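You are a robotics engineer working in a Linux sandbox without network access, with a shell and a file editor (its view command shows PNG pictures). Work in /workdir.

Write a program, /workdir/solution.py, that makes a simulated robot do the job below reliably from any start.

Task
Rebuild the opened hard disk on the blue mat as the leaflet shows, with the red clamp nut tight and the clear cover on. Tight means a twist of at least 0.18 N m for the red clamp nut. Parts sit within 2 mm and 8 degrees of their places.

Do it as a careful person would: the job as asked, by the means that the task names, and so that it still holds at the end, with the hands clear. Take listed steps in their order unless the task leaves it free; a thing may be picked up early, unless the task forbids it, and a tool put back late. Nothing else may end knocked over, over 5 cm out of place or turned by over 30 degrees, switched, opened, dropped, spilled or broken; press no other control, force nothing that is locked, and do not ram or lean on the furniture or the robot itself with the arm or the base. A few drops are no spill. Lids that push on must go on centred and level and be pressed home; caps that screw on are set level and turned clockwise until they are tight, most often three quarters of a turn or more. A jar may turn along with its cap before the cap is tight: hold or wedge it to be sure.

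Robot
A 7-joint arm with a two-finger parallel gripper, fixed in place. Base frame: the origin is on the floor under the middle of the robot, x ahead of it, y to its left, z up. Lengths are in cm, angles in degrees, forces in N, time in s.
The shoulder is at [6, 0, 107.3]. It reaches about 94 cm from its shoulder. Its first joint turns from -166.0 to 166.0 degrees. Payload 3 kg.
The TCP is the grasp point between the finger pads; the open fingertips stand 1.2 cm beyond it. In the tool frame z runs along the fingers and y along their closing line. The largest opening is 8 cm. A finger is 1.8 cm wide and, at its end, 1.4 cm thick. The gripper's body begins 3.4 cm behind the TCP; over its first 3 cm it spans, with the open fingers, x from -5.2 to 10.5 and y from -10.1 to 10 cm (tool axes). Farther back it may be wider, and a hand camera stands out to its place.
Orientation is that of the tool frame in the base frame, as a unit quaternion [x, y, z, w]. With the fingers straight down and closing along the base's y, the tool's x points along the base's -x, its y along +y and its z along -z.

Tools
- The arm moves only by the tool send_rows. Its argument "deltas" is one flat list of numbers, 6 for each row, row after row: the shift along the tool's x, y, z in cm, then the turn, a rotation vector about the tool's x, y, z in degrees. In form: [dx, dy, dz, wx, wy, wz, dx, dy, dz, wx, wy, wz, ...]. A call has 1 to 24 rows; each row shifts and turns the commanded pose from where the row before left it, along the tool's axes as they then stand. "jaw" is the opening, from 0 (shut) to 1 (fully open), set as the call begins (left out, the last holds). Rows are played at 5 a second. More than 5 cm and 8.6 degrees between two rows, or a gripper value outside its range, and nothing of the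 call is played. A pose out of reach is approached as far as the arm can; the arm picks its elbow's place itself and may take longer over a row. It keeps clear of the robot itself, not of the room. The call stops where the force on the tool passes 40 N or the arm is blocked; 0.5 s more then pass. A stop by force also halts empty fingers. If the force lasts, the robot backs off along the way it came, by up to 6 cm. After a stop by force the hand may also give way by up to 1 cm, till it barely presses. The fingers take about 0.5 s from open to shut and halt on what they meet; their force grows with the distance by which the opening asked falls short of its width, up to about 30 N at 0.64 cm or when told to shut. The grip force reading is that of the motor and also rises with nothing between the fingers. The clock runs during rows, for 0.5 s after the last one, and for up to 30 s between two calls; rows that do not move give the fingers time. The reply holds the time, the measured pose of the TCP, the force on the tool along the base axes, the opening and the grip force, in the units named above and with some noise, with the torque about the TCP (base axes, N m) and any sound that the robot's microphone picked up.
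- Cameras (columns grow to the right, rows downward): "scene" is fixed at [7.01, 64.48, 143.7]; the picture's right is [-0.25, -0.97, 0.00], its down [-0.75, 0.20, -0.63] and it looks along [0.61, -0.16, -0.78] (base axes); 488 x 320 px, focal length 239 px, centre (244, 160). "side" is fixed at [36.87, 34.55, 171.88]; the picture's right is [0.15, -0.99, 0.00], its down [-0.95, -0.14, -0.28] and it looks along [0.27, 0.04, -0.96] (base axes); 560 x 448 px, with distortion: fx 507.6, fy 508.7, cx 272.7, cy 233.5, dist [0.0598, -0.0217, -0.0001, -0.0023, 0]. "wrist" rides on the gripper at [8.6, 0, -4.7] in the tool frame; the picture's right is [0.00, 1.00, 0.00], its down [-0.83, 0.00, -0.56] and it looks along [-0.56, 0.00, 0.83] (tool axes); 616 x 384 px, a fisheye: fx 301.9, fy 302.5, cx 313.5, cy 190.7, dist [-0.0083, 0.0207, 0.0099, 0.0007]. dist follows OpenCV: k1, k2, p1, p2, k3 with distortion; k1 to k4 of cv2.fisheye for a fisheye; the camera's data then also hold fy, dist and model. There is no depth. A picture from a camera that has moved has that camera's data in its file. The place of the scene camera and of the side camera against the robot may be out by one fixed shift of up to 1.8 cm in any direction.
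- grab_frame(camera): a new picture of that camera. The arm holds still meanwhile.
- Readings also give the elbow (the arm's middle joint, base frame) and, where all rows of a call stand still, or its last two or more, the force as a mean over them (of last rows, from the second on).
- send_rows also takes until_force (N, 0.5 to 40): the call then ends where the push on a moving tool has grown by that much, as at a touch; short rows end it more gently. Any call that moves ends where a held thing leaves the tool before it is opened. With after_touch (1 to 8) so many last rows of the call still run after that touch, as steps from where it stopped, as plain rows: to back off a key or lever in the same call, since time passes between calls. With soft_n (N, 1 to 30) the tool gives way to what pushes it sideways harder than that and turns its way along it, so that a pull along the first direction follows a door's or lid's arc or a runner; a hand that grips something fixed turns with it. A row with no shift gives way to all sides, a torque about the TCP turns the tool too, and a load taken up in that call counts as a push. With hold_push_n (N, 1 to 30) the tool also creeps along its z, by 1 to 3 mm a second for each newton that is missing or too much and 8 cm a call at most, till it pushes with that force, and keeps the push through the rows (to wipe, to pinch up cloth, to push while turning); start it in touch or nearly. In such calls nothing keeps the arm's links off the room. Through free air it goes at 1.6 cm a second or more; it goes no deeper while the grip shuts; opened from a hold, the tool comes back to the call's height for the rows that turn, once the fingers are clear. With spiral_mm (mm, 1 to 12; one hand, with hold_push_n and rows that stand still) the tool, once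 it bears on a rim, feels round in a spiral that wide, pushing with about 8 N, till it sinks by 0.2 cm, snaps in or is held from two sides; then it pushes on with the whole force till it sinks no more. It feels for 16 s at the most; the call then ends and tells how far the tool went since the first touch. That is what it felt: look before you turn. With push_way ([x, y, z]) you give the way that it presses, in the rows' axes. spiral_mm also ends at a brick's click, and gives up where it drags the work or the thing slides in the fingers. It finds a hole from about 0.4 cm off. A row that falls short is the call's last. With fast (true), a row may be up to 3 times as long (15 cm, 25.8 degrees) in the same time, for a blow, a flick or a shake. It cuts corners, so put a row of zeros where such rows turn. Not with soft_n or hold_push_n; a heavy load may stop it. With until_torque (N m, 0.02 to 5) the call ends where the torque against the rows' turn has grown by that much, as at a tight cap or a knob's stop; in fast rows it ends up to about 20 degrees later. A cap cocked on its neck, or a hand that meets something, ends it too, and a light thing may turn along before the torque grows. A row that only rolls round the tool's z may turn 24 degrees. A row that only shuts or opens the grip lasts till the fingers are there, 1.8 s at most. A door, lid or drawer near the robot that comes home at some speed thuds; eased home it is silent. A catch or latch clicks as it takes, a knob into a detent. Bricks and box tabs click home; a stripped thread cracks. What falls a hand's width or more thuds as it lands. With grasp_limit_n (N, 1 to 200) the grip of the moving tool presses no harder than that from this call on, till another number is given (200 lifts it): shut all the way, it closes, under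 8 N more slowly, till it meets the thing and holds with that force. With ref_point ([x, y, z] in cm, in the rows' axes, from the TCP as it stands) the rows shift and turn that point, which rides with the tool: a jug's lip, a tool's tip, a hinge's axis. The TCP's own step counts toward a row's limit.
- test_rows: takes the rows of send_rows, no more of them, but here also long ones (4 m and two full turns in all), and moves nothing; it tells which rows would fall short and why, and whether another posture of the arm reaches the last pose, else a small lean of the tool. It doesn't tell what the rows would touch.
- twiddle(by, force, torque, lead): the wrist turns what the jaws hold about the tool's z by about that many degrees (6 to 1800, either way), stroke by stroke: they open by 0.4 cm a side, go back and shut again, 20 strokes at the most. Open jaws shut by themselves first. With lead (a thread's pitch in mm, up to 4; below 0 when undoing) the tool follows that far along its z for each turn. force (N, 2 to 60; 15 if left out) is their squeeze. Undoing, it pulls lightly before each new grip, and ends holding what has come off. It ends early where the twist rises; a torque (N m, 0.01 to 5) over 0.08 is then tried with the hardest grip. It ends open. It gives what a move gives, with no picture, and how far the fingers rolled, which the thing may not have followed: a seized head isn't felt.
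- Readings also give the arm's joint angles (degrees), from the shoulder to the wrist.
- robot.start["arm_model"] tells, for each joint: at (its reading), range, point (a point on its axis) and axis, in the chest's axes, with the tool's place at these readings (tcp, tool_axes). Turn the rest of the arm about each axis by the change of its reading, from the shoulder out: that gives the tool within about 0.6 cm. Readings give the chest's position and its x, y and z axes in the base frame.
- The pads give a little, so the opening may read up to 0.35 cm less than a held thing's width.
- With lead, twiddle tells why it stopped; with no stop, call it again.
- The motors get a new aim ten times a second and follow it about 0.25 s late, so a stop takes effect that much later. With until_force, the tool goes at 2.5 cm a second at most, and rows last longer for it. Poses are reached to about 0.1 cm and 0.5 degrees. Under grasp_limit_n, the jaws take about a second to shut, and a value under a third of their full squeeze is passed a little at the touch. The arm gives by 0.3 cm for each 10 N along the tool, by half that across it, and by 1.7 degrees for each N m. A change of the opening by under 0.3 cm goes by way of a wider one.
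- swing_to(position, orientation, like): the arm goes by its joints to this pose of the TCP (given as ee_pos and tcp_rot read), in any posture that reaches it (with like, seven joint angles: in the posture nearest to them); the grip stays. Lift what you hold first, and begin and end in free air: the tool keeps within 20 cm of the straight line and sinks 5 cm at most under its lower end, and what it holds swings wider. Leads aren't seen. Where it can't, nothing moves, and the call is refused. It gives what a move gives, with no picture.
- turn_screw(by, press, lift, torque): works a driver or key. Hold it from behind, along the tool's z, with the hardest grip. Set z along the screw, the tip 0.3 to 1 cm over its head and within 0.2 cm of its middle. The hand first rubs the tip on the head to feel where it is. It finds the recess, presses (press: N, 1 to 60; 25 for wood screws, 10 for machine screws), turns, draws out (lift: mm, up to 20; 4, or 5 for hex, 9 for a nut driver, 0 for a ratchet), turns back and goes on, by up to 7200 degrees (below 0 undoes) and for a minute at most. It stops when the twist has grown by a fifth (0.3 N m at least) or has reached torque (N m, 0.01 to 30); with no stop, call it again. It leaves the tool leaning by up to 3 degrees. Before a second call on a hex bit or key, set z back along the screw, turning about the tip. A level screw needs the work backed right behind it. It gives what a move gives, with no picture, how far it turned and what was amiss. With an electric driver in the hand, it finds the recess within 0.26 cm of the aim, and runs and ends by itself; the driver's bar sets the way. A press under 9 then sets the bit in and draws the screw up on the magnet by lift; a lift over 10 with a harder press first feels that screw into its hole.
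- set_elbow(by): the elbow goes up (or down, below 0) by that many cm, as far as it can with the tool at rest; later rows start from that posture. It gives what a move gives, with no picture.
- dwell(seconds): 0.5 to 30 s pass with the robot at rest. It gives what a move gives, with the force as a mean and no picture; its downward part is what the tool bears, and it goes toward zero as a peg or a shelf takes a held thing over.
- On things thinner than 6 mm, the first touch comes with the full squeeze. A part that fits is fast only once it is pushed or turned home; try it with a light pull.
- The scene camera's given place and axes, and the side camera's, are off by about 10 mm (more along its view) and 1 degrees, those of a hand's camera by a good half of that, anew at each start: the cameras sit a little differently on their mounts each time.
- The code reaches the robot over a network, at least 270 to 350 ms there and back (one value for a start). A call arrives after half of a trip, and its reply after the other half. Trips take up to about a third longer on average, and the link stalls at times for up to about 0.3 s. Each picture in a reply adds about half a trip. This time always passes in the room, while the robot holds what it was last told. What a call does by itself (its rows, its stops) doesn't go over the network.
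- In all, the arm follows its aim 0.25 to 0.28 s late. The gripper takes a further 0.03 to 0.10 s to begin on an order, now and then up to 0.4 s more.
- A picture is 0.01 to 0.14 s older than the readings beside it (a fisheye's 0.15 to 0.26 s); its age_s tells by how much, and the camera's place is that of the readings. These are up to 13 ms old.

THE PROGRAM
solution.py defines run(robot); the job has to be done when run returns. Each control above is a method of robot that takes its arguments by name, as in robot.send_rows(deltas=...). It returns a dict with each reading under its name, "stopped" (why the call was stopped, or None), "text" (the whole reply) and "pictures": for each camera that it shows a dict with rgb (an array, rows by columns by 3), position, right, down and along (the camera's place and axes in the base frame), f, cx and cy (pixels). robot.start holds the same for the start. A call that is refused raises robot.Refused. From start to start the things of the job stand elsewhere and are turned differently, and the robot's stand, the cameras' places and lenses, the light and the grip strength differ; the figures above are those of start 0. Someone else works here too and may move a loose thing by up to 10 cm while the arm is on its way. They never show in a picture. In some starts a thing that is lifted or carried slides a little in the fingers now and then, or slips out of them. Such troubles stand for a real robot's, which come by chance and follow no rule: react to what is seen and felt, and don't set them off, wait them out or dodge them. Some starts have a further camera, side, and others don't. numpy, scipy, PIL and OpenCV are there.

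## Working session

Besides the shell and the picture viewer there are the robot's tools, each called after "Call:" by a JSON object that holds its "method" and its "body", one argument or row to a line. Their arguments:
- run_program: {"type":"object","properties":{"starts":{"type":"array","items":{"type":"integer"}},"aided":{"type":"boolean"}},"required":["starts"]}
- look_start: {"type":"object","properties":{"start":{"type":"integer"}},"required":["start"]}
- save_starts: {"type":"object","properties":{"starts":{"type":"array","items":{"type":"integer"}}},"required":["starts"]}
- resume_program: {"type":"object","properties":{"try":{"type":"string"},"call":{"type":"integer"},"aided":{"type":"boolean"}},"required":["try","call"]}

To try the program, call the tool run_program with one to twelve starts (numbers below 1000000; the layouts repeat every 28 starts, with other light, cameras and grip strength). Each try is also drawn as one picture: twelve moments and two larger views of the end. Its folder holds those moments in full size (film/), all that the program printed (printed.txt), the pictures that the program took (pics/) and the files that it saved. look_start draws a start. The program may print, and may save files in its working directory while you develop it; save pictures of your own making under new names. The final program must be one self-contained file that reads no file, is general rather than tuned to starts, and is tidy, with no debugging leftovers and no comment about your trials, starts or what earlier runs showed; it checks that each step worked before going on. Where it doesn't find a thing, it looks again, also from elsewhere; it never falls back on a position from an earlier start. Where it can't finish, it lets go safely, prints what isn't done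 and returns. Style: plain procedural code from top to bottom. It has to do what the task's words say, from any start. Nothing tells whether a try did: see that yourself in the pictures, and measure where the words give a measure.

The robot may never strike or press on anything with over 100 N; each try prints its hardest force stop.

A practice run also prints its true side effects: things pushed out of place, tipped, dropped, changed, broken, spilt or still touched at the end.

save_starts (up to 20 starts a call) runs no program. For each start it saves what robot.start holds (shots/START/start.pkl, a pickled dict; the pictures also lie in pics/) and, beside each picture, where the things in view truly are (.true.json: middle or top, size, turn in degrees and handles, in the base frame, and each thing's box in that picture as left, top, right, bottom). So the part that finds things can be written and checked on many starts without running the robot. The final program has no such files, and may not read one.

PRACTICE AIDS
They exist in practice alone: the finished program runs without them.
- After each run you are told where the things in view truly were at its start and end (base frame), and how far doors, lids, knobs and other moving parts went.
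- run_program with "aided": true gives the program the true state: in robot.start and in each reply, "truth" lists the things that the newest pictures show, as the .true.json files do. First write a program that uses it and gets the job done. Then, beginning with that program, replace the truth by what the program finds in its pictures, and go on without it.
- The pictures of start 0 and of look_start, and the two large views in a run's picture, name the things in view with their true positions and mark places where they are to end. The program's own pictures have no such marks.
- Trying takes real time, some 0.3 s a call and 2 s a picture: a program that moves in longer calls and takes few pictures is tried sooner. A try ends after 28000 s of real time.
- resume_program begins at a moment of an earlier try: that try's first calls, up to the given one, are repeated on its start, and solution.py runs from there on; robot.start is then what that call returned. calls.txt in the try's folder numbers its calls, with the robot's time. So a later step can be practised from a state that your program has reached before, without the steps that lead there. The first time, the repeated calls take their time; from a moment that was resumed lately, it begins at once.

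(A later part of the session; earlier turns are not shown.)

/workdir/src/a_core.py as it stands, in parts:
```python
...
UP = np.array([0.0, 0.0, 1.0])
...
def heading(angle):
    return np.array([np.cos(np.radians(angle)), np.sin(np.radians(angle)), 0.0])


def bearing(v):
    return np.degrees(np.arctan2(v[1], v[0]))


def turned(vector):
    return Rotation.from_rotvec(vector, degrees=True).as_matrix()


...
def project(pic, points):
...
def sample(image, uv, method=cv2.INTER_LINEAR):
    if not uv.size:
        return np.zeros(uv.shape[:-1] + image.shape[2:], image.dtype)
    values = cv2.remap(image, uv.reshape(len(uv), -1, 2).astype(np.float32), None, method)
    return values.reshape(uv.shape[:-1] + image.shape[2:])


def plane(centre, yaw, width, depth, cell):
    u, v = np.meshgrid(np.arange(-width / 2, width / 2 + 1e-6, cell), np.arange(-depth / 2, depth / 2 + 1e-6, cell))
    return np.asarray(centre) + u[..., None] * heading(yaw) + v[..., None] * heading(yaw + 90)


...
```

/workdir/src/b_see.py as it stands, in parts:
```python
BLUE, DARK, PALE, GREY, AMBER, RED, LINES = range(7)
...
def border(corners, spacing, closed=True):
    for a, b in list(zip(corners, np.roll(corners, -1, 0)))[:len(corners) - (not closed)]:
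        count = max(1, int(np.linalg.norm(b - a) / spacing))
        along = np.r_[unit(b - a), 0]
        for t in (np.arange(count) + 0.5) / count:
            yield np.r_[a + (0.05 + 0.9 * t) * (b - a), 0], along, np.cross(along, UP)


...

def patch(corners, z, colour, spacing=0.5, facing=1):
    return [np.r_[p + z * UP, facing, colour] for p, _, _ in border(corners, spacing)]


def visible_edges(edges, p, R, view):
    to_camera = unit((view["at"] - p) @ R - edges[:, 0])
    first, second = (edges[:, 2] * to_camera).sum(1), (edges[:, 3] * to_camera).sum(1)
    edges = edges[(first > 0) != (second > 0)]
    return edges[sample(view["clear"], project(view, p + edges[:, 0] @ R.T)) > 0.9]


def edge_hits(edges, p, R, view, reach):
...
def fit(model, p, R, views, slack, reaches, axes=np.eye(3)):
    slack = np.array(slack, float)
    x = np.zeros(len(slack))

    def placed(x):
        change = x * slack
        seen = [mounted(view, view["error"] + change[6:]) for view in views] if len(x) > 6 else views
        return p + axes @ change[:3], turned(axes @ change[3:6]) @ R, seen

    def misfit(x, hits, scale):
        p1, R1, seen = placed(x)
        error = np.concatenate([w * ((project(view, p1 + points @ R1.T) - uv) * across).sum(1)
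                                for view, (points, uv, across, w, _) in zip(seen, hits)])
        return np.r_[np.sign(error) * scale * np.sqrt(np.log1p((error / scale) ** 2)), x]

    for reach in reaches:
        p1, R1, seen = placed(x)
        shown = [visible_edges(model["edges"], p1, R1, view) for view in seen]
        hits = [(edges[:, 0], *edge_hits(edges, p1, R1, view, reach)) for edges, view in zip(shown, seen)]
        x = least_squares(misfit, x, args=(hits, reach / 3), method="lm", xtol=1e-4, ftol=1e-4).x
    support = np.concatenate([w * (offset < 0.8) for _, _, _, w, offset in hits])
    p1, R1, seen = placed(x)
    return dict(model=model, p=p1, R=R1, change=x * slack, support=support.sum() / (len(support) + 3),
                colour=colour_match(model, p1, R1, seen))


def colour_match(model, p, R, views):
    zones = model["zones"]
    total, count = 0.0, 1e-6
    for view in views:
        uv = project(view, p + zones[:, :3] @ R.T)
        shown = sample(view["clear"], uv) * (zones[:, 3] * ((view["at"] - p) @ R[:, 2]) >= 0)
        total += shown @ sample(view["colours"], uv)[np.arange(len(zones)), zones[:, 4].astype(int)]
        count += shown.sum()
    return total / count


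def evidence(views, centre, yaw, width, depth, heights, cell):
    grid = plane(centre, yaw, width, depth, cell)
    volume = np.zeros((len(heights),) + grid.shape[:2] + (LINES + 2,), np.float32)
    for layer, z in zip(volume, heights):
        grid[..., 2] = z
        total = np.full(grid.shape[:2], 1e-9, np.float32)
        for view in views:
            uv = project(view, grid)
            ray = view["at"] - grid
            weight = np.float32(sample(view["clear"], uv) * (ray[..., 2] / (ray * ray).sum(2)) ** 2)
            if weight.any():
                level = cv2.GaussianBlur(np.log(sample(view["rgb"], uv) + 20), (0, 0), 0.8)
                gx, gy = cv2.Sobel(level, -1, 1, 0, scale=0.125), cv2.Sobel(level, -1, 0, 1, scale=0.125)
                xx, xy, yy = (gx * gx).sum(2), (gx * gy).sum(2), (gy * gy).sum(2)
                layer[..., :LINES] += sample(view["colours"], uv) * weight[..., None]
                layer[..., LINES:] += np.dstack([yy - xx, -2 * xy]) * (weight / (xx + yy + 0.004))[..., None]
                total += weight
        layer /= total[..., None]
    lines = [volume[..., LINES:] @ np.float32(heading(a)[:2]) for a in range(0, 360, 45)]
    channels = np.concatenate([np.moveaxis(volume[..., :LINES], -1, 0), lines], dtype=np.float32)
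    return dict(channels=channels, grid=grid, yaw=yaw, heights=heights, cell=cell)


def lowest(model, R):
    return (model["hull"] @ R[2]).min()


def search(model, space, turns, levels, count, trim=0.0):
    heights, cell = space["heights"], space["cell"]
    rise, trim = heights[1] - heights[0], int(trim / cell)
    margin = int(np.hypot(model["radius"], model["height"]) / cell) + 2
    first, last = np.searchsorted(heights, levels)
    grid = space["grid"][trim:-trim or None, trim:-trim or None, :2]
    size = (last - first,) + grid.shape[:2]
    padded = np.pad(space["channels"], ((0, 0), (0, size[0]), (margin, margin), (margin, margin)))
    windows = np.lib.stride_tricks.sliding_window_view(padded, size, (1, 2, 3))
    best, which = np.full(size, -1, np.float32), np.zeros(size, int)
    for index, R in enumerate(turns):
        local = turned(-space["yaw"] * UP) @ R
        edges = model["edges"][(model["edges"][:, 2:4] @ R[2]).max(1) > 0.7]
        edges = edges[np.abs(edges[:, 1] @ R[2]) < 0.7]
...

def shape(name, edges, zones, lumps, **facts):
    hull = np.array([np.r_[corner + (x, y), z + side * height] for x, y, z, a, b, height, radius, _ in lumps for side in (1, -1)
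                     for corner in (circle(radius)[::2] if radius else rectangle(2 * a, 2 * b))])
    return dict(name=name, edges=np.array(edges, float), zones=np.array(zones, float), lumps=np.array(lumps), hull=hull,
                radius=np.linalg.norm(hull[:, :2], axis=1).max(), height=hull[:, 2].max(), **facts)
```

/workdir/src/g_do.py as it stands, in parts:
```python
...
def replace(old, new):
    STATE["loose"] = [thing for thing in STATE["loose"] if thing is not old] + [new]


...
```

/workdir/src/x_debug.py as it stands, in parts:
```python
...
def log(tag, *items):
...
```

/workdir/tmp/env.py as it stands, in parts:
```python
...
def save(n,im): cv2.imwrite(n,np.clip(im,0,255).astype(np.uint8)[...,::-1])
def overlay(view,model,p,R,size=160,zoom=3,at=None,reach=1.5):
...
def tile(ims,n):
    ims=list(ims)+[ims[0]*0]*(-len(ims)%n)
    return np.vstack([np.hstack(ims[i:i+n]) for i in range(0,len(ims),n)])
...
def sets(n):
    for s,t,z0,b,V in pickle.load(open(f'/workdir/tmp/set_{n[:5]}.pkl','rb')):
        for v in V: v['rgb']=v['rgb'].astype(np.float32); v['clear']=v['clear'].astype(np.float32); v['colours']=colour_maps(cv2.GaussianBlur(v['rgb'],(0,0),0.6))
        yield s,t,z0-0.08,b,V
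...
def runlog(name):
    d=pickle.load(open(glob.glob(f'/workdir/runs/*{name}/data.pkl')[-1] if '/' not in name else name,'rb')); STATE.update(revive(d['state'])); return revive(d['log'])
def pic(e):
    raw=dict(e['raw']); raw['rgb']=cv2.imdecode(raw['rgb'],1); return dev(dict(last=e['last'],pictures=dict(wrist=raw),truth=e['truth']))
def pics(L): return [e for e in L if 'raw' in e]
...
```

```bash
cd /workdir; cat src/g_do.py src/x_debug.py; cat tmp/env.py tmp/smoke.py tmp/lg.sh tmp/t23.py
```

```text
def settle(robot, p, R, tolerance):
    for _ in range(4):
        shift, turn = p - STATE["p"], Rotation.from_matrix(R @ STATE["R"].T).as_rotvec(degrees=True)
        if np.linalg.norm(shift * (1, 1, 0.6)) < tolerance and np.linalg.norm(turn) < 0.7:
            break
        if not move(robot, STATE["aim"][0] + shift * (0.5, 0.5, 0.8), turned(0.5 * turn) @ STATE["aim"][1], until_force=8):
            break


def set_jaw(robot, opening):
    return note(robot.send_rows(deltas=[0.0] * 6 * (2 if opening else 4), jaw=opening / 8, grasp_limit_n=20))["finger_gap"]


def rise(robot, height, step=0.5, **options):
    return move(robot, STATE["aim"][0] + height * UP, step=step, **options)


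def is_holding(grip):
    return -0.4 < STATE["reply"]["finger_gap"] - grip["width"] < 0.25


def held_pose(grip):
    R = STATE["R"] @ grip["R"].T
    return STATE["p"] - R @ grip["p"], R


def replace(old, new):
    STATE["loose"] = [thing for thing in STATE["loose"] if thing is not old] + [new]


def imprint(model, p, R, view):
    seen = fit(model, p, R, [view], [0.08, 0.05, 0.08, 0.5, 1.5, 0.5], (6, 3), STATE["R"])
    edges = visible_edges(model["edges"], seen["p"], seen["R"], view)
    uv, across, weight, offset = edge_hits(edges, seen["p"], seen["R"], view, 2.5)
    points = p + edges[:, 0] @ R.T
    side = unit(np.cross(edges[:, 1], (view["at"] - points) @ R))
    rate = ((project(view, points + 0.01 * side @ R.T) - project(view, points)) * across).sum(1) / 0.01
    edges[:, 0] += side * (((uv - project(view, points)) * across).sum(1) / rate)[:, None]
    return dict(model, edges=edges[(weight > 0.4) & (offset < 2)])


def slid_grip(grip, view):
    p, R = held_pose(grip)
    tool, slack = STATE["R"], [0.2, 0.02, 0.2, 0.5, 5, 0.5]
    still = fit(grip["imprint"], p, R, [view], [0.03, 0.02, 0.03, 0.3, 0.5, 0.3], (2.5, 1.5), tool)
    slid = max((fit(grip["imprint"], p + z * tool[:, 2], R, [view], slack, (7, 4, 2.5, 1.5), tool) for z in (0, 0.25, -0.25, 0.5)),
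               key=lambda seen: seen["support"])
    log("carried", f"still {still['support']:.2f} slid {slid['support']:.2f} n {len(grip['imprint']['edges'])}", (slid["p"] - p) @ tool, Rotation.from_matrix(slid["R"] @ R.T).as_rotvec(degrees=True) @ tool, true_grip(grip))
    if slid["support"] < still["support"] + 0.2:
        return grip
    return dict(grip, p=slid["R"].T @ (STATE["p"] - slid["p"]), R=slid["R"].T @ tool)


def take(robot, thing, plan):
    model, grip, way = thing["model"], plan["grip"], plan["pick"]
    pose = way["pose"]
    p, R = tool_for(pose, grip)
    if not travel(robot, np.r_[p[:2], max(outline_of(thing)[:, 2].max() + 2.4, p[2] + 1.5)], R, jaw=way["opening"] / 8):
        STATE["failed"].append((p, R))
        return None
    seen = fit(model, pose["p"], pose["R"], [snap(robot)], [0.1, 0.1, 0.001, 0.001, 0.001, 1], (2.5, 1.5))
    log("hover", seen, pose)
    if quality(seen) < 0.3 * quality(thing):
        STATE["failed"].append((p, R))
        return None
    if move(robot, p + 0.25 * UP, R, step=0.5, until_force=6):
        settle(robot, p, R, 0.08)
        set_jaw(robot, 0)
        if is_holding(grip):
            view = snap_hand(robot)
            grip = dict(grip, p=grip["p"] + grip["R"] @ ((STATE["p"] - p) @ R * (1, 0, 1)))
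            grip["imprint"] = imprint(model, *held_pose(grip), view)
            log("gripped", true_grip(grip))
            if rise(robot, 1.2, 0.3, until_force=12) and is_holding(grip):
                return grip
        log("missed")
        set_jaw(robot, way["opening"])
    STATE["failed"].append((p, R))
    rise(robot, 2)
    return None


def lower(robot, p, R, depth):
    if move(robot, p + (depth + 0.3) * UP, R, step=0.3, until_force=8):
        settle(robot, p + (depth + 0.3) * UP, R, 0.05)
    for force, shift in ((8, 0), (12, 0), (8, 0.12), (8, -0.12), (8, 0.24), (8, -0.24)):
        if force > 8 or shift:
            rise(robot, 0.25)
            settle(robot, np.r_[p[:2], STATE["p"][2]] + shift * R[:, 0] * (1, 1, 0), R, 0.04)
        rise(robot, p[2] - STATE["p"][2], 0.12, until_force=force)
        log("lowered", STATE["p"] - p)
        if not STATE["reply"]["stopped"] or STATE["p"][2] < p[2] + max(depth - 0.7, 0.15):
            return True
        if "force" not in STATE["reply"]["stopped"]:
            break
    return False


def put(robot, way, grip):
    pose = way["pose"]
    model, depth = pose["model"], max(pose["depth"] - way["left"], 0)
    p, R = tool_for(pose, grip)
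    travel(robot, p + (way["left"] + depth + 1.3) * UP, R, (model["hull"] - grip["p"]) @ grip["R"])
    if not is_holding(grip):
        log("lost")
        return False
    grip = slid_grip(grip, snap_hand(robot))
    p, R = tool_for(pose, grip)
    arrived = lower(robot, p + way["left"] * UP, R, depth)
    if arrived and model is COVER:
        rise(robot, -0.8, 0.1, until_force=11)
    set_jaw(robot, way["opening"])
    away = UP if tilt_of(-R) < 45 else unit(0.3 * UP - R[:, 2])
    move(robot, STATE["aim"][0] + (depth + 1.5 if away is UP else 6) * away, step=0.5)
    return True


def carry(robot, thing, plan):
    log("plan", show_plan(plan))
    grip = take(robot, thing, plan)
    if grip and put(robot, plan["place"], grip):
        replace(thing, dict(plan["place"]["pose"], handled=True))
    elif grip:
        replace(thing, dict(thing, p=np.r_[STATE["p"][:2], STATE["mat"]["p"][2] + 0.5], handled=True))


def sits_at(thing, seat):
    model, shift = seat["model"], thing["p"] - seat["p"]
    turn = seat["R"].T @ thing["R"]
    return (np.linalg.norm(shift[:2]) < 0.17 and abs(shift[2]) < (0.36 if model is NUT else 0.17) and tilt_of(turn) < 4
            and (not model["period"] or abs(wrap(bearing(turn[:, 0]), model["period"])) < 6)
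            and thing["support"] > 0.35 and thing["colour"] > 0.4)


def choose(model):
    things = [thing for thing in STATE["loose"] if thing["model"] is model]
    return min(things, key=lambda thing: (not thing.get("handled"), not is_in_drive(thing), np.linalg.norm(thing["p"] - SHOULDER)), default=None)


def locate(robot, guess, seat):
    model, views = seat["model"], []
    for shift in (0, 3, -3, None):
        if guess:
            distance = 17 if model is COVER else 13.5
            views = look(robot, middle_of(guess), 2, distance)
            if np.linalg.norm(guess["p"] - seat["p"]) < 0.1:
                thing = refine(guess, views)
                log("seated", thing, guess)
                if sits_at(thing, seat):
                    replace(guess, thing)
                    return thing
            views += look(robot, middle_of(guess), 1, distance, earlier=views)
            thing = measure(guess, views)
            log("inspected", thing, guess)
            STATE["loose"] = [other for other in STATE["loose"] if other is not guess]
            if is_sure(thing) and is_new(thing, STATE["fitted"] + STATE["loose"]):
                STATE["loose"].append(dict(thing, handled=guess.get("handled")))
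                return STATE["loose"][-1]
        if shift is not None:
            spot_parts(survey(robot, shift) + views)
            log("searched", len(STATE["loose"]) + len(STATE["fitted"]))
            guess = choose(model)
    return None


def clear_drive(robot, seat):
    for _ in range(6):
        strays = [thing for thing in STATE["loose"] if thing["model"] is not seat["model"] and is_in_drive(thing)]
        if not strays:
            return True
        thing = locate(robot, strays[0], dict(seat, model=strays[0]["model"]))
        if thing and is_in_drive(thing):
            plan = plan_moving(thing, False)
            if not plan:
                break
            carry(robot, thing, plan)
            locate(robot, STATE["loose"][-1], dict(seat, model=thing["model"]))
    return False


def tighten(robot, nut):
    p = np.r_[(STATE["drive"]["p"] + STATE["drive"]["R"] @ np.r_[HUB, 0])[:2], nut["p"][2] + 1.2]
    R = attitude(bearing(p - SHOULDER) + 45)
    travel(robot, p + 2.5 * UP, R, jaw=4 / 8)
    if not move(robot, p + 0.2 * UP, R, step=0.5, until_force=6):
        rise(robot, 2)
        return False
    settle(robot, p, R, 0.05)
    for torque in (0.3, 0.3, 0.24):
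        reply = note(robot.twiddle(by=900, force=25, torque=torque, lead=2))
        STATE["aim"] = STATE["p"], STATE["R"]
        log("twiddle", STATE["p"] - p)
        if "stopped:" in reply["text"]:
            break
    rise(robot, 2)
    return "rose to the torque" in reply["text"]


def fit_part(robot, seat):
    model, tight = seat["model"], False
    for _ in range(12):
        if not clear_drive(robot, seat):
            return False
        thing = locate(robot, choose(model), seat)
        if thing is None:
            return False
        if sits_at(thing, seat):
            if model is not NUT or (tight and thing["p"][2] < seat["p"][2] - 0.17):
                STATE["loose"] = [other for other in STATE["loose"] if other is not thing]
                STATE["fitted"].append(dict(seat, p=np.r_[seat["p"][:2], thing["p"][2]]) if model is NUT else seat)
                return True
            tight = tighten(robot, thing)
            replace(thing, dict(seat, handled=True))
            continue
        plan = plan_fitting(thing, seat) or (tilt_of(thing["R"]) > 45 and plan_moving(thing, True)) or plan_moving(thing, False)
        if not plan:
            log("no plan")
            return False
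        carry(robot, thing, plan)
    return False


def run(robot):
    begin(robot)
    views = survey(robot)
    STATE["drive"], views = calibrate(robot, views)
    STATE["mat"] = find_mat(views[:6], STATE["drive"]["p"][2])
    STATE["boards"] = find_boards(views)
    spot_parts(views)
    log("found", len(STATE["loose"]))
    for number, step in enumerate(STEPS):
        STATE["step"] = step[0]["name"]
        if not fit_part(robot, seat_for(*step)):
            print("Not done:", ", ".join(model["name"] for model, *_ in STEPS[number:]))
            break
    rise(robot, 10, 4)

import pickle, time
DEBUG = dict(log=[], t0=time.time(), lines=[], robot=None, last={})
TRUTH = {"orange ramp": "orange head ramp", "silver yoke": "silver magnet yoke", "blue yoke": "blue magnet yoke", "white filter": "white air filter", "clear cover": "clear service cover"}
def plain(x):
    if isinstance(x, dict): return {k: (v["name"] if k == "model" and isinstance(v, dict) else plain(v)) for k, v in x.items() if k not in ("views", "view", "reference", "imprint")}
    if isinstance(x, (list, tuple)): return [plain(v) for v in x]
    return x
def fmt(a, n=2): return "[" + " ".join(f"{x:.{n}f}" for x in np.ravel(a)) + "]"
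def true_grip(grip):
    DEBUG["log"].append(dict(tag="grip", items=[plain(grip)], step=STATE.get("step"), model=grip["imprint"]["name"]))
    model = grip["imprint"]; p, R = held_pose(grip); c = p + R @ [-0.88 * (model["name"] == "head stack"), 0, model["height"] / 2]
    ts = [t for t in DEBUG["last"].get("truth") or [] if t["name"] == TRUTH.get(model["name"], model["name"])]
    if not ts: return ""
    t = min(ts, key=lambda t: np.linalg.norm(np.array(t["centre"]) - c))
    return "TRUE " + fmt((np.array(t["centre"]) - c) @ STATE["R"]) + f" tilt {t['tilt'] - tilt_of(R):.0f}"
def show_plan(pl):
    DEBUG["log"].append(dict(tag="planned", items=[plain(pl)], step=STATE.get("step")))
    g = pl['grip']; p, R = tool_for(pl['pick']['pose'], g); p2, R2 = tool_for(pl['place']['pose'], g)
    return '%s %s %.1f(%.1f %.1f %.1f) w%.1f L%.2f lean %d/%d tilt %d' % (pl['place']['pose']['model']['name'][:5], 'fit' if pl['place']['pose']['depth'] else 'MOVE', pl['cost'], g['cost'], pl['pick']['cost'], pl['place']['cost'], g['width'], pl['place']['left'], tilt_of(-R), tilt_of(-R2), tilt_of(pl['place']['pose']['R']))
def log(tag, *items):
    r = STATE["reply"]; text = ""
    if len(items) == 2 and isinstance(items[0], dict):
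        a, b = items
        text = f"q {a['support']:.2f}*{a['colour']:.2f} "
        text += "d " + fmt((a["p"] - b["p"]) @ STATE["drive"]["R"]) + " r " + fmt(Rotation.from_matrix(b["R"].T @ a["R"]).as_rotvec(degrees=True), 0)
    elif items: text = " ".join(fmt(i) if isinstance(i, np.ndarray) else str(plain(i)) for i in items)
    extra = [l for l in r["text"].split("\n") if l.split(":")[0] not in ("clock", "ee_pos", "tcp_rot", "force", "mean force", "ft_torque", "finger_gap", "grip_force", "joint angles", "elbow", "chest position", "chest axes", "joints allow a turn about the tool's z of", "truth") and not l.startswith("stopped in")]
    line = f"{r['clock']:.0f} #{DEBUG.get('calls')} p{sum('raw' in e for e in DEBUG['log'])-1} {str(STATE.get('step'))[:8]}: {tag} {text}" + (f" gap {r['finger_gap']} F {fmt(r.get('mean force') or r['force'], 1)} " if tag in ("gripped", "missed", "lowered", "lost", "carried") else " ") + " ".join(x[:160] for x in extra)
    DEBUG["lines"].append(line); DEBUG["log"].append(dict(tag=tag, items=plain(items), step=STATE.get("step"), loose=plain(STATE["loose"]) if tag in ("found", "searched", "plan", "no plan") else None, fitted=plain(STATE["fitted"]) if tag in ("plan", "no plan", "searched") else None))
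    open("log.txt", "a").write(line + "\n")
_snap = snap
def snap(robot):
    view = _snap(robot); r = DEBUG["last"]; raw = dict(r["pictures"]["wrist"]); raw["rgb"] = cv2.imencode(".png", raw["rgb"])[1]
    DEBUG["log"].append(dict(raw=raw, truth=r.get("truth"), last={k: v for k, v in STATE["reply"].items() if k not in ("pictures", "truth")}, step=STATE.get("step")))
    return view
class Spy:
    def __init__(self, robot): self.robot = robot; self.start = robot.start; self.Refused = robot.Refused; DEBUG["calls"] = 0
    def __getattr__(self, name):
        def call(**k):
            r = getattr(self.robot, name)(**k); DEBUG["last"] = r; DEBUG["calls"] += 1
            sound = [l for l in r.get("text", "").split("\n") if l.startswith("sound") or "heard" in l]
            if (r.get("stopped") and name != "twiddle") or sound: open("log.txt", "a").write(f"   #{DEBUG['calls']} {name} {str(r['stopped']).split(';')[0][:120].replace('the force on the tool changed by as much as was asked', 'FORCE')} at {r['ee_pos']} F {r['force']} gap {r['finger_gap']} {sound or ''}\n")
            return r
        return call
_run = run
def run(robot):
    try: _run(Spy(robot))
    finally:
        pickle.dump(dict(log=DEBUG["log"], state=plain({k: v for k, v in STATE.items() if k != "reply"})), open("data.pkl", "wb"))
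        print("real", round(time.time() - DEBUG["t0"]), "clock", STATE["reply"]["clock"])
import pickle,glob,time,sys,os
for f in ('a_core','b_see','c_models'): exec(open(f'/workdir/src/{f}.py').read())
MODELS = {"orange head ramp": RAMP, "platter": PLATTER, "spacer ring": SPACER, "red clamp nut": NUT,
          "silver magnet yoke": SILVER_YOKE, "head stack": HEAD, "blue magnet yoke": BLUE_YOKE,
          "white air filter": FILTER, "clear service cover": COVER}
np.set_printoptions(precision=2,suppress=True,linewidth=200)
STATE.update({'camera error':np.zeros(6),'gain':np.ones(3,np.float32)})
def dev(r):
    l=r['last']; R=Rotation.from_quat(l['tcp_rot']).as_matrix(); raw=r['pictures']['wrist']
    v=develop(raw,np.array(l['ee_pos'])+STATE.get('bias',np.array([0,0,-0.1])),R,l['finger_gap']); v['truth']=r.get('truth'); v['last']=l
    return v
def save(n,im): cv2.imwrite(n,np.clip(im,0,255).astype(np.uint8)[...,::-1])
def overlay(view,model,p,R,size=160,zoom=3,at=None,reach=1.5):
    c=project(view,(p if at is None else at)[None])[0]; M=np.float32([[-zoom,0,zoom*(size/2+c[0])],[0,-zoom,zoom*(size/2+c[1])]])
    im=cv2.warpAffine(255*(np.clip(view['rgb'],0,255)/255)**0.8,M,(size*zoom,size*zoom),flags=cv2.INTER_CUBIC)
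    if model is None: return im
    e=visible_edges(model['edges'],p,R,view)
    if len(e):
        h,a,w,o=edge_hits(e,p,R,view,reach)
        for uv,ww,oo in zip(project(view,p+e[:,0]@R.T),w,o):
            x,y=M@np.r_[uv,1]; cv2.circle(im,(int(round(x)),int(round(y))),1,(0,255,0) if ww>0.3 and oo<0.8 else (255,0,255),-1)
    return im
def tile(ims,n):
    ims=list(ims)+[ims[0]*0]*(-len(ims)%n)
    return np.vstack([np.hstack(ims[i:i+n]) for i in range(0,len(ims),n)])
for f in sorted(glob.glob('/workdir/src/[d-p]_*.py')): exec(open(f).read())
import json
def from_png(f,gap=8):
    raw=json.load(open(f[:-4]+'.json')); raw['rgb']=cv2.imread(f)[...,::-1].copy()
    A=picture(raw)['axes']; R=A@np.array([[0,1,0],[-0.8271,0,-0.5621],[-0.5621,0,0.8271]]); p=np.array(raw['position'])-R@MOUNT
    v=develop(raw,p,R,gap); v['tool']=(p,R); return v
DATA=[59,60,62,63,65,66,69,70,77,79,81]
def load(s,run='010'):
    d=pickle.load(open(f'/workdir/runs/{run}_start{s}/data.pkl','rb')); STATE.update({'camera error':d['error'],'bias':d['bias'],'mat':d['mat'],'drive':d['drive']}); return d
def groups(d,name):
    G={}
    for r in d['log']:
        if isinstance(r['tag'],tuple) and name in r['tag'][0]: G.setdefault(tuple(r['tag'][1]),[]).append(r)
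    out=[]
    for c,rs in G.items():
        t=min([t for t in rs[-1]['truth'] if t['name']==rs[-1]['tag'][0]],key=lambda t:np.linalg.norm(np.array(t['centre'])-c))
        out.append((t,[dev(r) for r in rs]))
    return out
def true_pose(t,dz=0):
    n=t['name']; R=turned((t['yaw']+90*('yoke' in n))*UP); c=np.array(t['centre'],float); h={'orange head ramp':1.5,'platter':.13,'spacer ring':.4,'red clamp nut':.75,'silver magnet yoke':1.0,'blue magnet yoke':.55,'head stack':1.4,'white air filter':1.6,'clear service cover':4.25}[n]
    if t['tilt']>170: R=R@turned([180,0,0])
    return c+R@np.array([0.88*(n=='head stack'),0,-h/2])+[0,0,dz],R
def residuals(model,g,V):
    out=[]
    for v in V:
        E=model['edges']; tc=unit((v['at']-g['p'])@g['R']-E[:,0]); ok=((E[:,2]*tc).sum(1)>0)!=((E[:,3]*tc).sum(1)>0); ok&=sample(v['clear'],project(v,g['p']+E[:,0]@g['R'].T))>.9
        idx=np.nonzero(ok)[0]; e=E[idx]
        if not len(e): continue
        h,a,w,o=edge_hits(e,g['p'],g['R'],v,3); P=g['p']+e[:,0]@g['R'].T; uv=project(v,P); n=unit(e[:,4]*[1,1,0])
        J=[((project(v,P+0.01*d@g['R'].T)-uv)*a).sum(1)/0.01 for d in (n,UP)]
        out.append(np.c_[idx,((h-uv)*a).sum(1),w,J[0],J[1]])
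    return np.vstack(out)
def report(model,res):
    E=model['edges']; r=np.vstack(res); idx=r[:,0].astype(int)
    key=[('vert',) if e[1,2] else (round(e[0,2],2),tuple(e[5]),bool(e[3].any()),round(float((e[0,:2]@unit(e[4,:2]))*2))/2) for e in E]
    for k in dict.fromkeys(key):
        m=np.array([key[i]==k for i in idx]); q=r[m&(r[:,2]>0.3)]
        if len(q)<15: continue
        x=least_squares(lambda x:np.r_[q[:,1]-q[:,3:]@x,x*3],[0,0],loss='cauchy',f_scale=0.4); 
        print('    ',str(k).replace('np.float64',''),'n',m.sum(),'hit %.2f'%(len(q)/m.sum()),'out %.3f dz %.3f'%tuple(x.x),'mad %.2f'%np.median(np.abs(x.fun)))
def sets(n):
    for s,t,z0,b,V in pickle.load(open(f'/workdir/tmp/set_{n[:5]}.pkl','rb')):
        for v in V: v['rgb']=v['rgb'].astype(np.float32); v['clear']=v['clear'].astype(np.float32); v['colours']=colour_maps(cv2.GaussianBlur(v['rgb'],(0,0),0.6))
        yield s,t,z0-0.08,b,V
NAMES={m['name']:m for m in PARTS+[DRIVE]}
def revive(x):
    if isinstance(x,dict): return {k:(NAMES.get(v,v) if k=='model' else revive(v)) for k,v in x.items()}
    if isinstance(x,list): return [revive(v) for v in x]
    return x
def runlog(name):
    d=pickle.load(open(glob.glob(f'/workdir/runs/*{name}/data.pkl')[-1] if '/' not in name else name,'rb')); STATE.update(revive(d['state'])); return revive(d['log'])
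def pic(e):
    raw=dict(e['raw']); raw['rgb']=cv2.imdecode(raw['rgb'],1); return dev(dict(last=e['last'],pictures=dict(wrist=raw),truth=e['truth']))
def pics(L): return [e for e in L if 'raw' in e]
def events(L,tag,step=None):
    last=None
    for e in L:
        if 'raw' in e: last=e
        elif e['tag']==tag and (step is None or step in e['step']): yield e,last
def held_pose_v(v,grip):
    p,R=v['tool']; return p-R@grip['R'].T@grip['p'],R@grip['R'].T
def crop(v,model,p,R,box=(200,230,430,384),zoom=2):
    im=cv2.resize(255*(np.clip(v['rgb'][box[1]:box[3],box[0]:box[2]],0,255)/255)**0.8,None,fx=zoom,fy=zoom,interpolation=cv2.INTER_CUBIC)
    if model is None: return im
    e=visible_edges(model['edges'],p,R,v)
    if len(e):
        h,a,w,o=edge_hits(e,p,R,v,1.5)
        for uv,ww,oo in zip(project(v,p+e[:,0]@R.T),w,o):
            x,y=(uv-box[:2]+0.5)*zoom-0.5; cv2.circle(im,(int(round(x)),int(round(y))),1,(0,255,0) if ww>0.3 and oo<0.8 else (255,0,255),-1)
    return im
import pickle,sys,glob,os,numpy as np,cv2,resource
from scipy.spatial.transform import Rotation
name=sys.argv[1]; G={}; exec(open('/workdir/solution.py').read(),G)
d=pickle.load(open(glob.glob(f'/workdir/runs/*{name}/data.pkl')[-1],'rb')); P=[e for e in d['log'] if 'raw' in e]
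st=pickle.load(open(f'/workdir/shots/{int(name.split("start")[1])%28}/start.pkl','rb'))
os.makedirs('/tmp/smoke',exist_ok=True); os.chdir('/tmp/smoke'); open('log.txt','w')
class Robot:
    class Refused(Exception): pass
    def __init__(s): s.start=st; s.p=np.array(st['ee_pos'],float); s.R=Rotation.from_quat(st['tcp_rot']).as_matrix(); s.gap=8.0; s.t=0; s.i=0
    def reply(s,**k): s.t+=1; return dict(dict(ee_pos=list(s.p),tcp_rot=list(Rotation.from_matrix(s.R).as_quat()),finger_gap=s.gap,force=[0,0,0],ft_torque=[0,0,0],clock=s.t,stopped=None,text='',**{'joint angles':[0]*7}),**k)
    def send_rows(s,deltas,jaw=None,**k):
        D=np.reshape(deltas,(-1,6)); assert 1<=len(D)<=24 and np.isfinite(D).all() and np.linalg.norm(D[:,:3],axis=1).max()<=5 and np.linalg.norm(D[:,3:],axis=1).max()<=8.6,D
        for r in D: s.p=s.p+s.R@r[:3]; s.R=s.R@Rotation.from_rotvec(r[3:],degrees=True).as_matrix()
        if jaw is not None: assert 0<=jaw<=1; s.gap=8*jaw if jaw else P[s.i]['last']['finger_gap']
        return s.reply()
    def twiddle(s,**k): return s.reply(text='stopped: the twist at the wrist rose to the torque asked for')
    def grab_frame(s,camera):
        e=P[min(s.i,len(P)-1)]; s.i+=1; raw=dict(e['raw']); raw['rgb']=cv2.imdecode(raw['rgb'],1)
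        if s.i>len(P)+int(sys.argv[2]): raise SystemExit('out of pictures')
        return s.reply(pictures=dict(wrist=raw),truth=e['truth'])
G['run'](Robot()); print('MB',resource.getrusage(0).ru_maxrss//1024)
#!/bin/sh
# condensed log: drop routine lines
grep -v -E ": (hover q 0\.[5-9]|inspected q 0\.[5-9].\*(0\.[7-9]|1).* d \[-?0\.0. -?0\.0. -?0\.0.\]|seated q 0\.[4-9].\*(0\.[6-9]|1).* d \[-?0\.0. -?0\.0. -?0\.0.\] r \[-?[012] -?[012] -?[0-3]\]|gripped|lowered \[-?0\.[01]. -?0\.[01]. -?0\.[01].\]|carried .* \[-?0\.0. -?0\.0. -?0\.0.\] \[-?0\...? -?[01]\.|plan .* fit |twiddle .*900|found 12)" runs/$1/log.txt | sed 's/ F \[.*//; s/ gap .*//; s/send_rows stopped in//; s/fingers rolled.*torque asked for/TIGHT/' | cut -c1-${2:-170}
exec(open('/workdir/tmp/env.py').read())
def hand(p):
    v=pic(p); (at,axes),(o,t)=v['given'],STATE['mount']; STATE['R']=axes@t.T; STATE['p']=at-STATE['R']@o; return v
def pairs(run):
    L=runlog(run); G=list(events(L,'grip')); 
    for (a,pa),(b,pb) in zip(G,G[1:]):
        if np.allclose(a['items'][0]['p'],b['items'][0]['p']) and a['model'] is b['model'] and pa is not pb: yield a['model'],a['items'][0],pa,pb
if __name__=='__main__':
  ims=[]
  for run,name,k in (('017_start125','clear cover',0),('017_start125','blue yoke',0),('017_start93','spacer ring',1)):
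    model,g,pa,pb=[x for x in pairs(run) if x[0]['name']==name][k]
    for p in (pa,pb):
        v=hand(p); pp,R=held_pose(g); ims.append(crop(v,model,pp,R,(225,240,400,384),2.6))
        t=min([t for t in p['truth'] if t['name'].split()[-1]==name.split()[-1]],key=lambda t:np.linalg.norm(t['centre']-pp)); print(t,STATE['p'],tilt_of(-STATE['R']))
  save('tmp/a.png',np.vstack([np.hstack(ims[0::2]),np.hstack(ims[1::2])]))
```

```bash
cd /workdir; ls runs | tail -20; ls runs/017_start117 runs/017_start115; cat runs/017_start117/printed.txt; tail -5 runs/017_start117/calls.txt; cat runs/017_start117/log.txt; free -m; nproc
```

```text
015_start105
015_start107
015_start113
015_start114
015_start118
015_start93
015_start97
015_start98
016_start107
016_start113
016_start114
016_start97
017_start105
017_start115
017_start116
017_start117
017_start118
017_start125
017_start93
017_start98
runs/017_start115:
calls.txt
data.pkl
film
film.png
log.txt
pics
printed.txt
solution.py

runs/017_start117:
calls.txt
film
film.png
pics
printed.txt
solution.py
25 52.2 s grab_frame
26 54.5 s send_rows
27 54.9 s grab_frame
28 58.4 s send_rows
29 58.8 s grab_frame
               total        used        free      shared  buff/cache   available
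Mem:            3987         329        3271          13         612        3658
Swap:              0           0           0
2cat: runs/017_start117/log.txt: No such file or directory
```

```bash
cd /workdir; for s in 115 125 93 116; do echo == $s; tmp/lg.sh 017_start$s; done
```

```text
== 115
95 #34 p16 orange r: plan head  MOVE 0.6(0.1 0.4 0.0) w1.6 L0.00 lean 0/0 tilt 0 
229 #103 p36 platter: lowered [-0.02 0.00 0.22]
595 #261 p78 red clam: twiddle [0.07 0.02 -0.20] TIGHT
603 #266 p80 red clam: seated q 0.86*1.00 d [0.04 -0.01 -0.26] r [0 -0 0] 
732 #335 p102 blue yok: carried still 0.86 slid 0.92 n 46 [0.10 0.00 -0.06] [0.06 0.37 -0.02] TRUE [0.05 -0.01 -0.13] tilt 1
   #359  row 10: the held thing left the tool at [59.4, 44.3, 81.98]
778 #359 p109 white fi: lost 
788 #365 p112 white fi: inspected q 0.13*0.50 d [0.08 1.89 -0.47] r [-0 0 19] 
811 #377 p118 white fi: searched 11 
856 #389 p124 white fi: searched 11 
900 #401 p130 white fi: searched 11 
== 125
55 #28 p13 None: found 11 
123 #50 p19 orange r: lowered [0.06 -0.03 0.29]
132 #56 p21 orange r: seated q 0.97*1.00 d [0.18 0.13 0.16] r [1 -13 -3] 
136 #58 p22 orange r: inspected q 0.93*1.00 d [0.20 0.14 0.17] r [1 -13 -2] 
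153 #67 p25 orange r: carried still 0.66 slid 0.79 n 29 [0.05 -0.00 -0.01] [-0.00 2.40 -0.01] TRUE [0.08 0.09 -0.06] tilt 1
556 #243 p75 red clam: twiddle [0.06 -0.00 -0.35] TIGHT
563 #248 p77 red clam: seated q 0.85*1.00 d [0.03 -0.00 -0.30] r [0 -0 0] 
621 #280 p88 head sta: plan head  MOVE 1.3(0.9 0.4 0.0) w7.2 L0.00 lean 0/0 tilt 180 
663 #302 p94 head sta: plan head  MOVE -23.7(5.6 0.5 0.5) w1.6 L0.00 lean 24/81 tilt 74 
709 #323 p97 head sta: swung [-51.5, 79.6, 104.7, 133.3, -72.3, 93.2, -126.5] 
719 #329 p100 head sta: inspected q 0.25*0.39 d [-0.05 -1.76 -0.01] r [161 -3 23] 
739 #341 p106 head sta: searched 12 
851 #385 p120 blue yok: carried still 0.17 slid 0.92 n 46 [0.05 -0.00 0.26] [0.14 0.38 -0.06] TRUE [0.10 0.05 0.20] tilt -0
   #435  row 11: the held thing left the tool at [60.45, 39.19, 84.27]
941 #435 p135 clear co: lost 
950 #441 p138 clear co: inspected q 0.07*0.78 d [-1.69 -0.05 -0.44] r [-0 -0 1] 
974 #453 p144 clear co: searched 12 
1017 #459 p147 clear co: inspected q 0.45*0.88 d [0.00 -0.01 0.06] r [0 0 1] 
1042 #461 p148 clear co: hover q 0.48*1.00 d [0.02 -0.02 0.00] r [0 -0 0] 
1054 #469 p150 clear co: carried still 0.18 slid 0.59 n 29 [0.18 0.00 -0.16] [0.07 -9.66 0.01] TRUE [0.21 -0.04 0.33] tilt 2
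   #475  row 4: FORCE at [57.58, 42.23, 82.07]
1062 #475 p150 clear co: lowered [-0.02 0.01 1.32]
   #481  row 9: FORCE at [57.59, 42.19, 82.08]
1070 #481 p150 clear co: lowered [-0.01 -0.03 1.33]
   #487  row 7: FORCE at [57.6, 42.03, 81.91]
1078 #487 p150 clear co: lowered [-0.00 -0.19 1.16]
   #493  row 4: FORCE at [57.61, 42.35, 82.06]
1084 #493 p150 clear co: lowered [0.01 0.13 1.31]
   #499  row 10: FORCE at [57.62, 41.92, 81.78]
1092 #499 p150 clear co: lowered [0.02 -0.30 1.03]
   #505  row 3: FORCE at [57.65, 42.49, 82.03]
1099 #505 p150 clear co: lowered [0.05 0.27 1.28]
1108 #511 p152 clear co: seated q 0.10*1.00 d [-0.12 -0.01 -0.16] r [-0 0 2] 
1112 #513 p153 clear co: inspected q 0.09*0.90 d [-0.43 0.39 -0.79] r [-0 0 -7] 
1138 #525 p159 clear co: searched 12 
== 93
118 #44 p19 orange r: carried still 0.74 slid 0.87 n 29 [0.18 0.01 -0.11] [0.05 0.59 0.05] TRUE [-0.01 0.06 0.01] tilt 1
   #49  row 5: FORCE at [39.97, 56.36, 78.5]
   #130  row 12: FORCE at [38.62, 60.25, 79.05]
290 #130 p43 platter: lowered [-0.03 0.02 0.78]
340 #158 p51 spacer r: carried still 0.16 slid 0.80 n 35 [-0.03 0.00 0.34] [0.03 -0.18 0.00] TRUE [0.11 -0.05 0.15] tilt -0
438 #211 p67 red clam: carried still 0.76 slid 0.81 n 39 [-0.12 0.00 0.08] [0.04 -0.09 0.00] TRUE [0.07 -0.10 -0.00] tilt -0
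554 #229 p69 red clam: twiddle [-0.01 0.02 -0.26] TIGHT
562 #234 p71 red clam: seated q 0.83*1.00 d [0.01 -0.01 -0.26] r [0 -0 0] 
644 #276 p85 head sta: carried still 0.74 slid 0.80 n 75 [0.27 -0.00 -0.15] [0.00 0.80 -0.02] TRUE [0.11 0.06 -0.13] tilt 1
654 #280 p85 head sta: lowered [0.03 -0.02 0.22]
   #328  row 11: the held thing left the tool at [42.8, 65.34, 82.98]
743 #328 p100 white fi: lost 
755 #334 p103 white fi: inspected q 0.10*0.49 d [-0.96 0.09 -0.28] r [-0 0 15] 
775 #346 p109 white fi: searched 12 
823 #363 p115 white fi: carried still 0.74 slid 0.81 n 55 [0.10 0.00 -0.06] [-0.04 0.35 -0.00] TRUE [0.08 -0.08 -0.08] tilt -0
   #396  row 7: FORCE at [41.25, 59.91, 80.94]
897 #402 p125 clear co: seated q 0.39*0.99 d [-0.04 -0.04 0.06] r [-0 0 -1] 
== 116
102 #36 p17 orange r: hover q 0.00*0.00 d [-0.00 -0.00 0.00] r [0 -0 -0] 
112 #42 p20 orange r: inspected q 0.01*0.00 d [0.01 -1.85 -0.48] r [-0 0 162] 
137 #55 p26 orange r: searched 12 
604 #248 p82 red clam: twiddle [0.03 -0.01 -0.13] TIGHT
611 #253 p84 red clam: seated q 0.78*0.84 d [0.03 -0.01 -0.29] r [0 -0 0] 
696 #296 p98 head sta: carried still 0.87 slid 0.86 n 76 [0.22 -0.00 -0.12] [0.13 0.28 -0.01] TRUE [0.18 -0.02 -0.16] tilt 1
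   #322  row 7: the held thing left the tool at [59.31, 34.99, 81.31]
747 #322 p105 blue yok: lost 
759 #328 p108 blue yok: inspected q 0.23*0.00 d [0.44 -1.11 -0.09] r [0 -0 12] 
780 #340 p114 blue yok: searched 12 
908 #402 p130 clear co: swung [126.0, -69.8, -77.0, 134.0, -67.0, 85.1, -53.7] 
   #424  row 7: FORCE at [57.6, 41.39, 81.07]
```

```bash
cd /workdir; dmesg 2>/dev/null | tail -3; cp -r src tmp/src_017; python3 - <<'E'
import re
p='src/b_see.py'; s=open(p).read()
s=s.replace('''def patch(corners, z, colour, spacing=0.5, facing=1):
    return [np.r_[p + z * UP, facing, colour] for p, _, _ in border(corners, spacing)]
''','''def patch(corners, z, colour, spacing=0.5, facing=1):
    return [np.r_[p + z * UP, facing * UP, colour] for p, _, _ in border(corners, spacing)]


def walls(corners, levels, colour, spacing=0.4):
    return [np.r_[p + z * UP, out, colour] for p, _, out in border(corners, spacing) for z in levels]


def upper_zones(model, R):
    return model["zones"][model["zones"][:, 3:6] @ R[2] > 0.55]
''')
s=s.replace('''    zones = model["zones"]
    total, count = 0.0, 1e-6''','''    zones = upper_zones(model, R)
    total, count = 0.0, 1e-6''')
s=s.replace('''        shown = sample(view["clear"], uv) * (zones[:, 3] * ((view["at"] - p) @ R[:, 2]) >= 0)
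        total += shown @ sample(view["colours"], uv)[np.arange(len(zones)), zones[:, 4].astype(int)]''','''        shown = sample(view["clear"], uv) * (zones[:, 3:6] @ ((view["at"] - p) @ R) > 0)
        total += shown @ sample(view["colours"], uv)[np.arange(len(zones)), zones[:, 6].astype(int)]''')
s=s.replace('''support=support.sum() / (len(support) + 3),
                colour=colour_match(model, p1, R1, seen))''','''support=support.sum() / (len(support) + 3),
                surplus=(support - 0.4).sum(), colour=colour_match(model, p1, R1, seen))''')
a=s.index('def evidence('); b=s.index('def shape(')
s=s[:a]+'''def evidence(views, centre, yaw, width, depth, heights, cell):
    grid = plane(centre, yaw, width, depth, cell)
    channels = np.zeros((LINES + 8, len(heights)) + grid.shape[:2], np.float32)
    directions = np.float32([heading(a)[:2] for a in range(0, 360, 45)]).T
    for level, z in enumerate(heights):
        grid[..., 2] = z
        layer = np.zeros(grid.shape[:2] + (LINES + 2,), np.float32)
        total = np.full(grid.shape[:2], 1e-9, np.float32)
        for view in views:
            uv = project(view, grid)
            ray = view["at"] - grid
            weight = np.float32(sample(view["clear"], uv) * (ray[..., 2] / (ray * ray).sum(2)) ** 2)
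            if weight.any():
                light = cv2.GaussianBlur(np.log(sample(view["rgb"], uv) + 20), (0, 0), 0.8)
                gx, gy = cv2.Sobel(light, -1, 1, 0, scale=0.125), cv2.Sobel(light, -1, 0, 1, scale=0.125)
                xx, xy, yy = (gx * gx).sum(2), (gx * gy).sum(2), (gy * gy).sum(2)
                layer[..., :LINES] += sample(view["colours"], uv) * weight[..., None]
                layer[..., LINES:] += np.dstack([yy - xx, -2 * xy]) * (weight / (xx + yy + 0.004))[..., None]
                total += weight
        channels[:, level] = np.moveaxis(np.dstack([layer[..., :LINES], layer[..., LINES:] @ directions]), -1, 0) / total
    return dict(channels=channels, grid=grid, yaw=yaw, heights=heights, cell=cell)


def lowest(model, R):
    return (model["hull"] @ R[2]).min()


def cues(model, R):
    edges, zones = model["edges"], upper_zones(model, R)
    edges = edges[((edges[:, 2:4] @ R[2]).max(1) > 0.7) & (np.abs(edges[:, 1] @ R[2]) < 0.7)]
    lines = LINES + np.round(bearing(R @ edges[:, 1].T) / 22.5) % 8
    for points, kinds, groups in ((edges[:, 0], lines, edges[:, 0, 2] > 2.5), (zones[:, :3], zones[:, 6], zones[:, 6])):
        for group in set(groups):
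            members, share = np.flatnonzero(groups == group), 1 / len(set(groups))
            members = members[np.linspace(0, len(members) - 1, min(len(members), int(60 * share))).astype(int)]
            yield points[members] @ R.T - lowest(model, R) * UP, kinds[members], share


def mean_of_windows(channels, corners, size):
    total = np.zeros(size, np.float32)
    for kind, *corner in corners.astype(int).tolist():
        window = channels[kind][tuple(slice(max(i, 0), max(i + n, 0)) for i, n in zip(corner, size))]
        total[tuple(slice(max(-i, 0), max(-i, 0) + n) for i, n in zip(corner, window.shape))] += window
    return np.maximum(total, 0) / len(corners)


def search(model, space, turns, levels, count, trim=0.0):
    heights, cell = space["heights"], space["cell"]
    pitch, trim = (heights[1] - heights[0], cell, cell), int(trim / cell)
    first, last = np.searchsorted(heights, levels)
    grid = space["grid"][trim:-trim or None, trim:-trim or None, :2]
    size = (last - first,) + grid.shape[:2]
    best, which = np.full(size, -1, np.float32), np.zeros(size, int)
    for index, R in enumerate(turns):
        score = np.float32(len(upper_zones(model, R)) > 0)
        for points, kinds, share in cues(model, turned(-space["yaw"] * UP) @ R):
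            corners = np.c_[kinds, np.round(points[:, ::-1] / pitch) + (first, trim, trim)]
            score = score * mean_of_windows(space["channels"], corners, size) ** np.float32(share)
        which[score > best] = index
        best = np.maximum(best, score)
    found = []
    for _ in range(count):
        z, y, x = np.unravel_index(best.argmax(), size)
        R = turns[which[z, y, x]]
        found.append(dict(model=model, p=np.r_[grid[y, x], heights[first + z] - lowest(model, R)], R=R, score=float(best[z, y, x])))
        best[:, np.linalg.norm(grid - grid[y, x], axis=2) < model["radius"]] = -1
    return found


'''+s[b:]
open(p,'w').write(s)
E
grep -h "seated" runs/01[67]*/log.txt | awk '{k=$4; for(i=1;i<=NF;i++) if($i=="q") q=$(i+1); a[k]=a[k]" "q} END{for(k in a) print k,a[k]}' | cut -c1-400; ls tmp/set_*; python3 - <<'E'
exec(open('/workdir/tmp/env.py').read())
L=runlog('017_start115'); P=pics(L)
for i in (110,111,112,113,114,115,116,117,118):
    print(i,[ (t['centre'],t['yaw'],t['tilt']) for t in P[i]['truth'] if 'filter' in t['name']])
E
```

```text
orange  0.74*1.00 0.88*1.00 0.83*1.00 0.91*1.00 0.87*1.00 0.83*1.00 0.93*1.00 0.74*1.00 0.97*1.00 0.91*1.00 0.87*1.00 0.88*0.99
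spacer  0.48*0.66 0.59*0.73 0.48*0.65 0.64*0.80 0.46*0.65 0.59*0.77 0.52*0.67 0.64*0.81 0.46*0.67 0.61*0.81 0.49*0.67 0.62*0.77 0.47*0.67 0.60*0.80 0.42*0.65 0.61*0.77 0.45*0.65 0.58*0.75 0.51*0.63 0.59*0.72 0.45*0.64 0.59*0.80
red  0.88*1.00 0.77*1.00 0.87*1.00 0.84*1.00 0.88*1.00 0.81*1.00 0.93*1.00 0.82*1.00 0.91*1.00 0.75*0.97 0.93*1.00 0.86*1.00 0.90*1.00 0.78*0.84 0.86*1.00 0.81*1.00 0.89*1.00 0.85*1.00 0.83*0.98 0.83*1.00 0.89*1.00 0.83*0.99
white  0.82*1.00 0.87*1.00 0.82*1.00 0.80*1.00 0.82*1.00 0.90*1.00 0.78*1.00 0.84*1.00 0.87*1.00
clear  0.47*0.31 0.45*0.57 0.42*0.63 0.47*0.96 0.42*0.79 0.47*1.00 0.10*1.00 0.39*0.99 0.44*0.71
platter:  0.81*0.96 0.77*0.98 0.73*0.97 0.69*1.00 0.67*1.00 0.69*1.00 0.77*0.99 0.73*1.00 0.71*1.00 0.82*1.00 0.73*1.00 0.67*1.00 0.79*1.00 0.77*1.00 0.77*1.00 0.72*1.00 0.74*1.00 0.73*1.00 0.72*1.00 0.80*1.00 0.80*1.00 0.78*0.99 0.71*0.99 0.75*1.00 0.78*1.00 0.75*1.00 0.76*1.00 0.76*0.99 0.68*0.99 0.69*1.00 0.76*1.00 0.68*1.00 0.72*1.00
head  0.68*0.90 0.75*0.84 0.71*0.88 0.73*0.87 0.72*0.85 0.69*0.91 0.70*0.86 0.69*0.90 0.65*0.88 0.73*0.86
silver  0.70*0.71 0.73*0.79 0.68*0.82 0.76*0.76 0.80*0.82 0.72*0.75 0.68*0.78 0.82*0.80 0.62*0.82 0.77*0.74 0.78*0.76
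blue  0.79*0.98 0.75*0.97 0.71*0.97 0.85*0.98 0.69*0.98 0.67*0.98 0.86*0.98 0.69*0.97 0.79*0.98 0.73*0.98
tmp/set_blue .pkl
tmp/set_clear.pkl
tmp/set_head .pkl
tmp/set_orang.pkl
tmp/set_platt.pkl
tmp/set_red c.pkl
tmp/set_silve.pkl
tmp/set_space.pkl
tmp/set_white.pkl
110 [([62.0, 36.5, 76.5], -1.0, 90)]
111 [([62.0, 36.5, 76.5], -1.0, 90)]
112 [([62.0, 36.5, 76.5], -1.0, 90)]
113 [([62.0, 36.5, 76.5], -1.0, 90)]
114 [([62.0, 36.5, 76.5], -1.0, 90), ([30.1, 76.7, 78.8], -45.0, 0)]
115 [([62.0, 36.5, 76.5], -1.0, 90)]
116 [([62.0, 36.5, 76.5], -1.0, 90)]
117 [([62.0, 36.5, 76.5], -1.0, 90)]
118 [([62.0, 36.5, 76.5], -1.0, 90)]
```

```bash
cd /workdir; python3 - <<'E'
exec(open('/workdir/tmp/env.py').read())
L=runlog('017_start115'); P=pics(L)
print([t for t in P[114]['truth'] if 'filter' in t['name']])
ims=[]
for i in (110,111,112,113,116,117):
    v=pic(P[i]); ims.append(overlay(v,None,np.array([62.0,36.5,76.5]),None,80,3))
S=list(sets('orange head ramp')); print(len(S),[len(s[4]) for s in S])
for s,t,z0,b,V in S[:2]:
    for v in V[:6]: ims.append(overlay(v,None,np.array(t['centre']),None,60,4))
save('tmp/a.png',tile(ims,6))
E
```

```text
[{'name': 'white air filter', 'centre': [62.0, 36.5, 76.5], 'size': [2.6, 1.4, 1.6], 'yaw': -1.0, 'tilt': 90, 'foot_top_z': [75.2, 77.8]}, {'name': 'white dust filter', 'centre': [30.1, 76.7, 78.8], 'size': [0.6, 6.0, 6.0], 'yaw': -45.0, 'tilt': 0, 'foot_top_z': [75.8, 81.8]}]
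11 [3, 3, 3, 3, 3, 3, 3, 3, 3, 3, 3]
```

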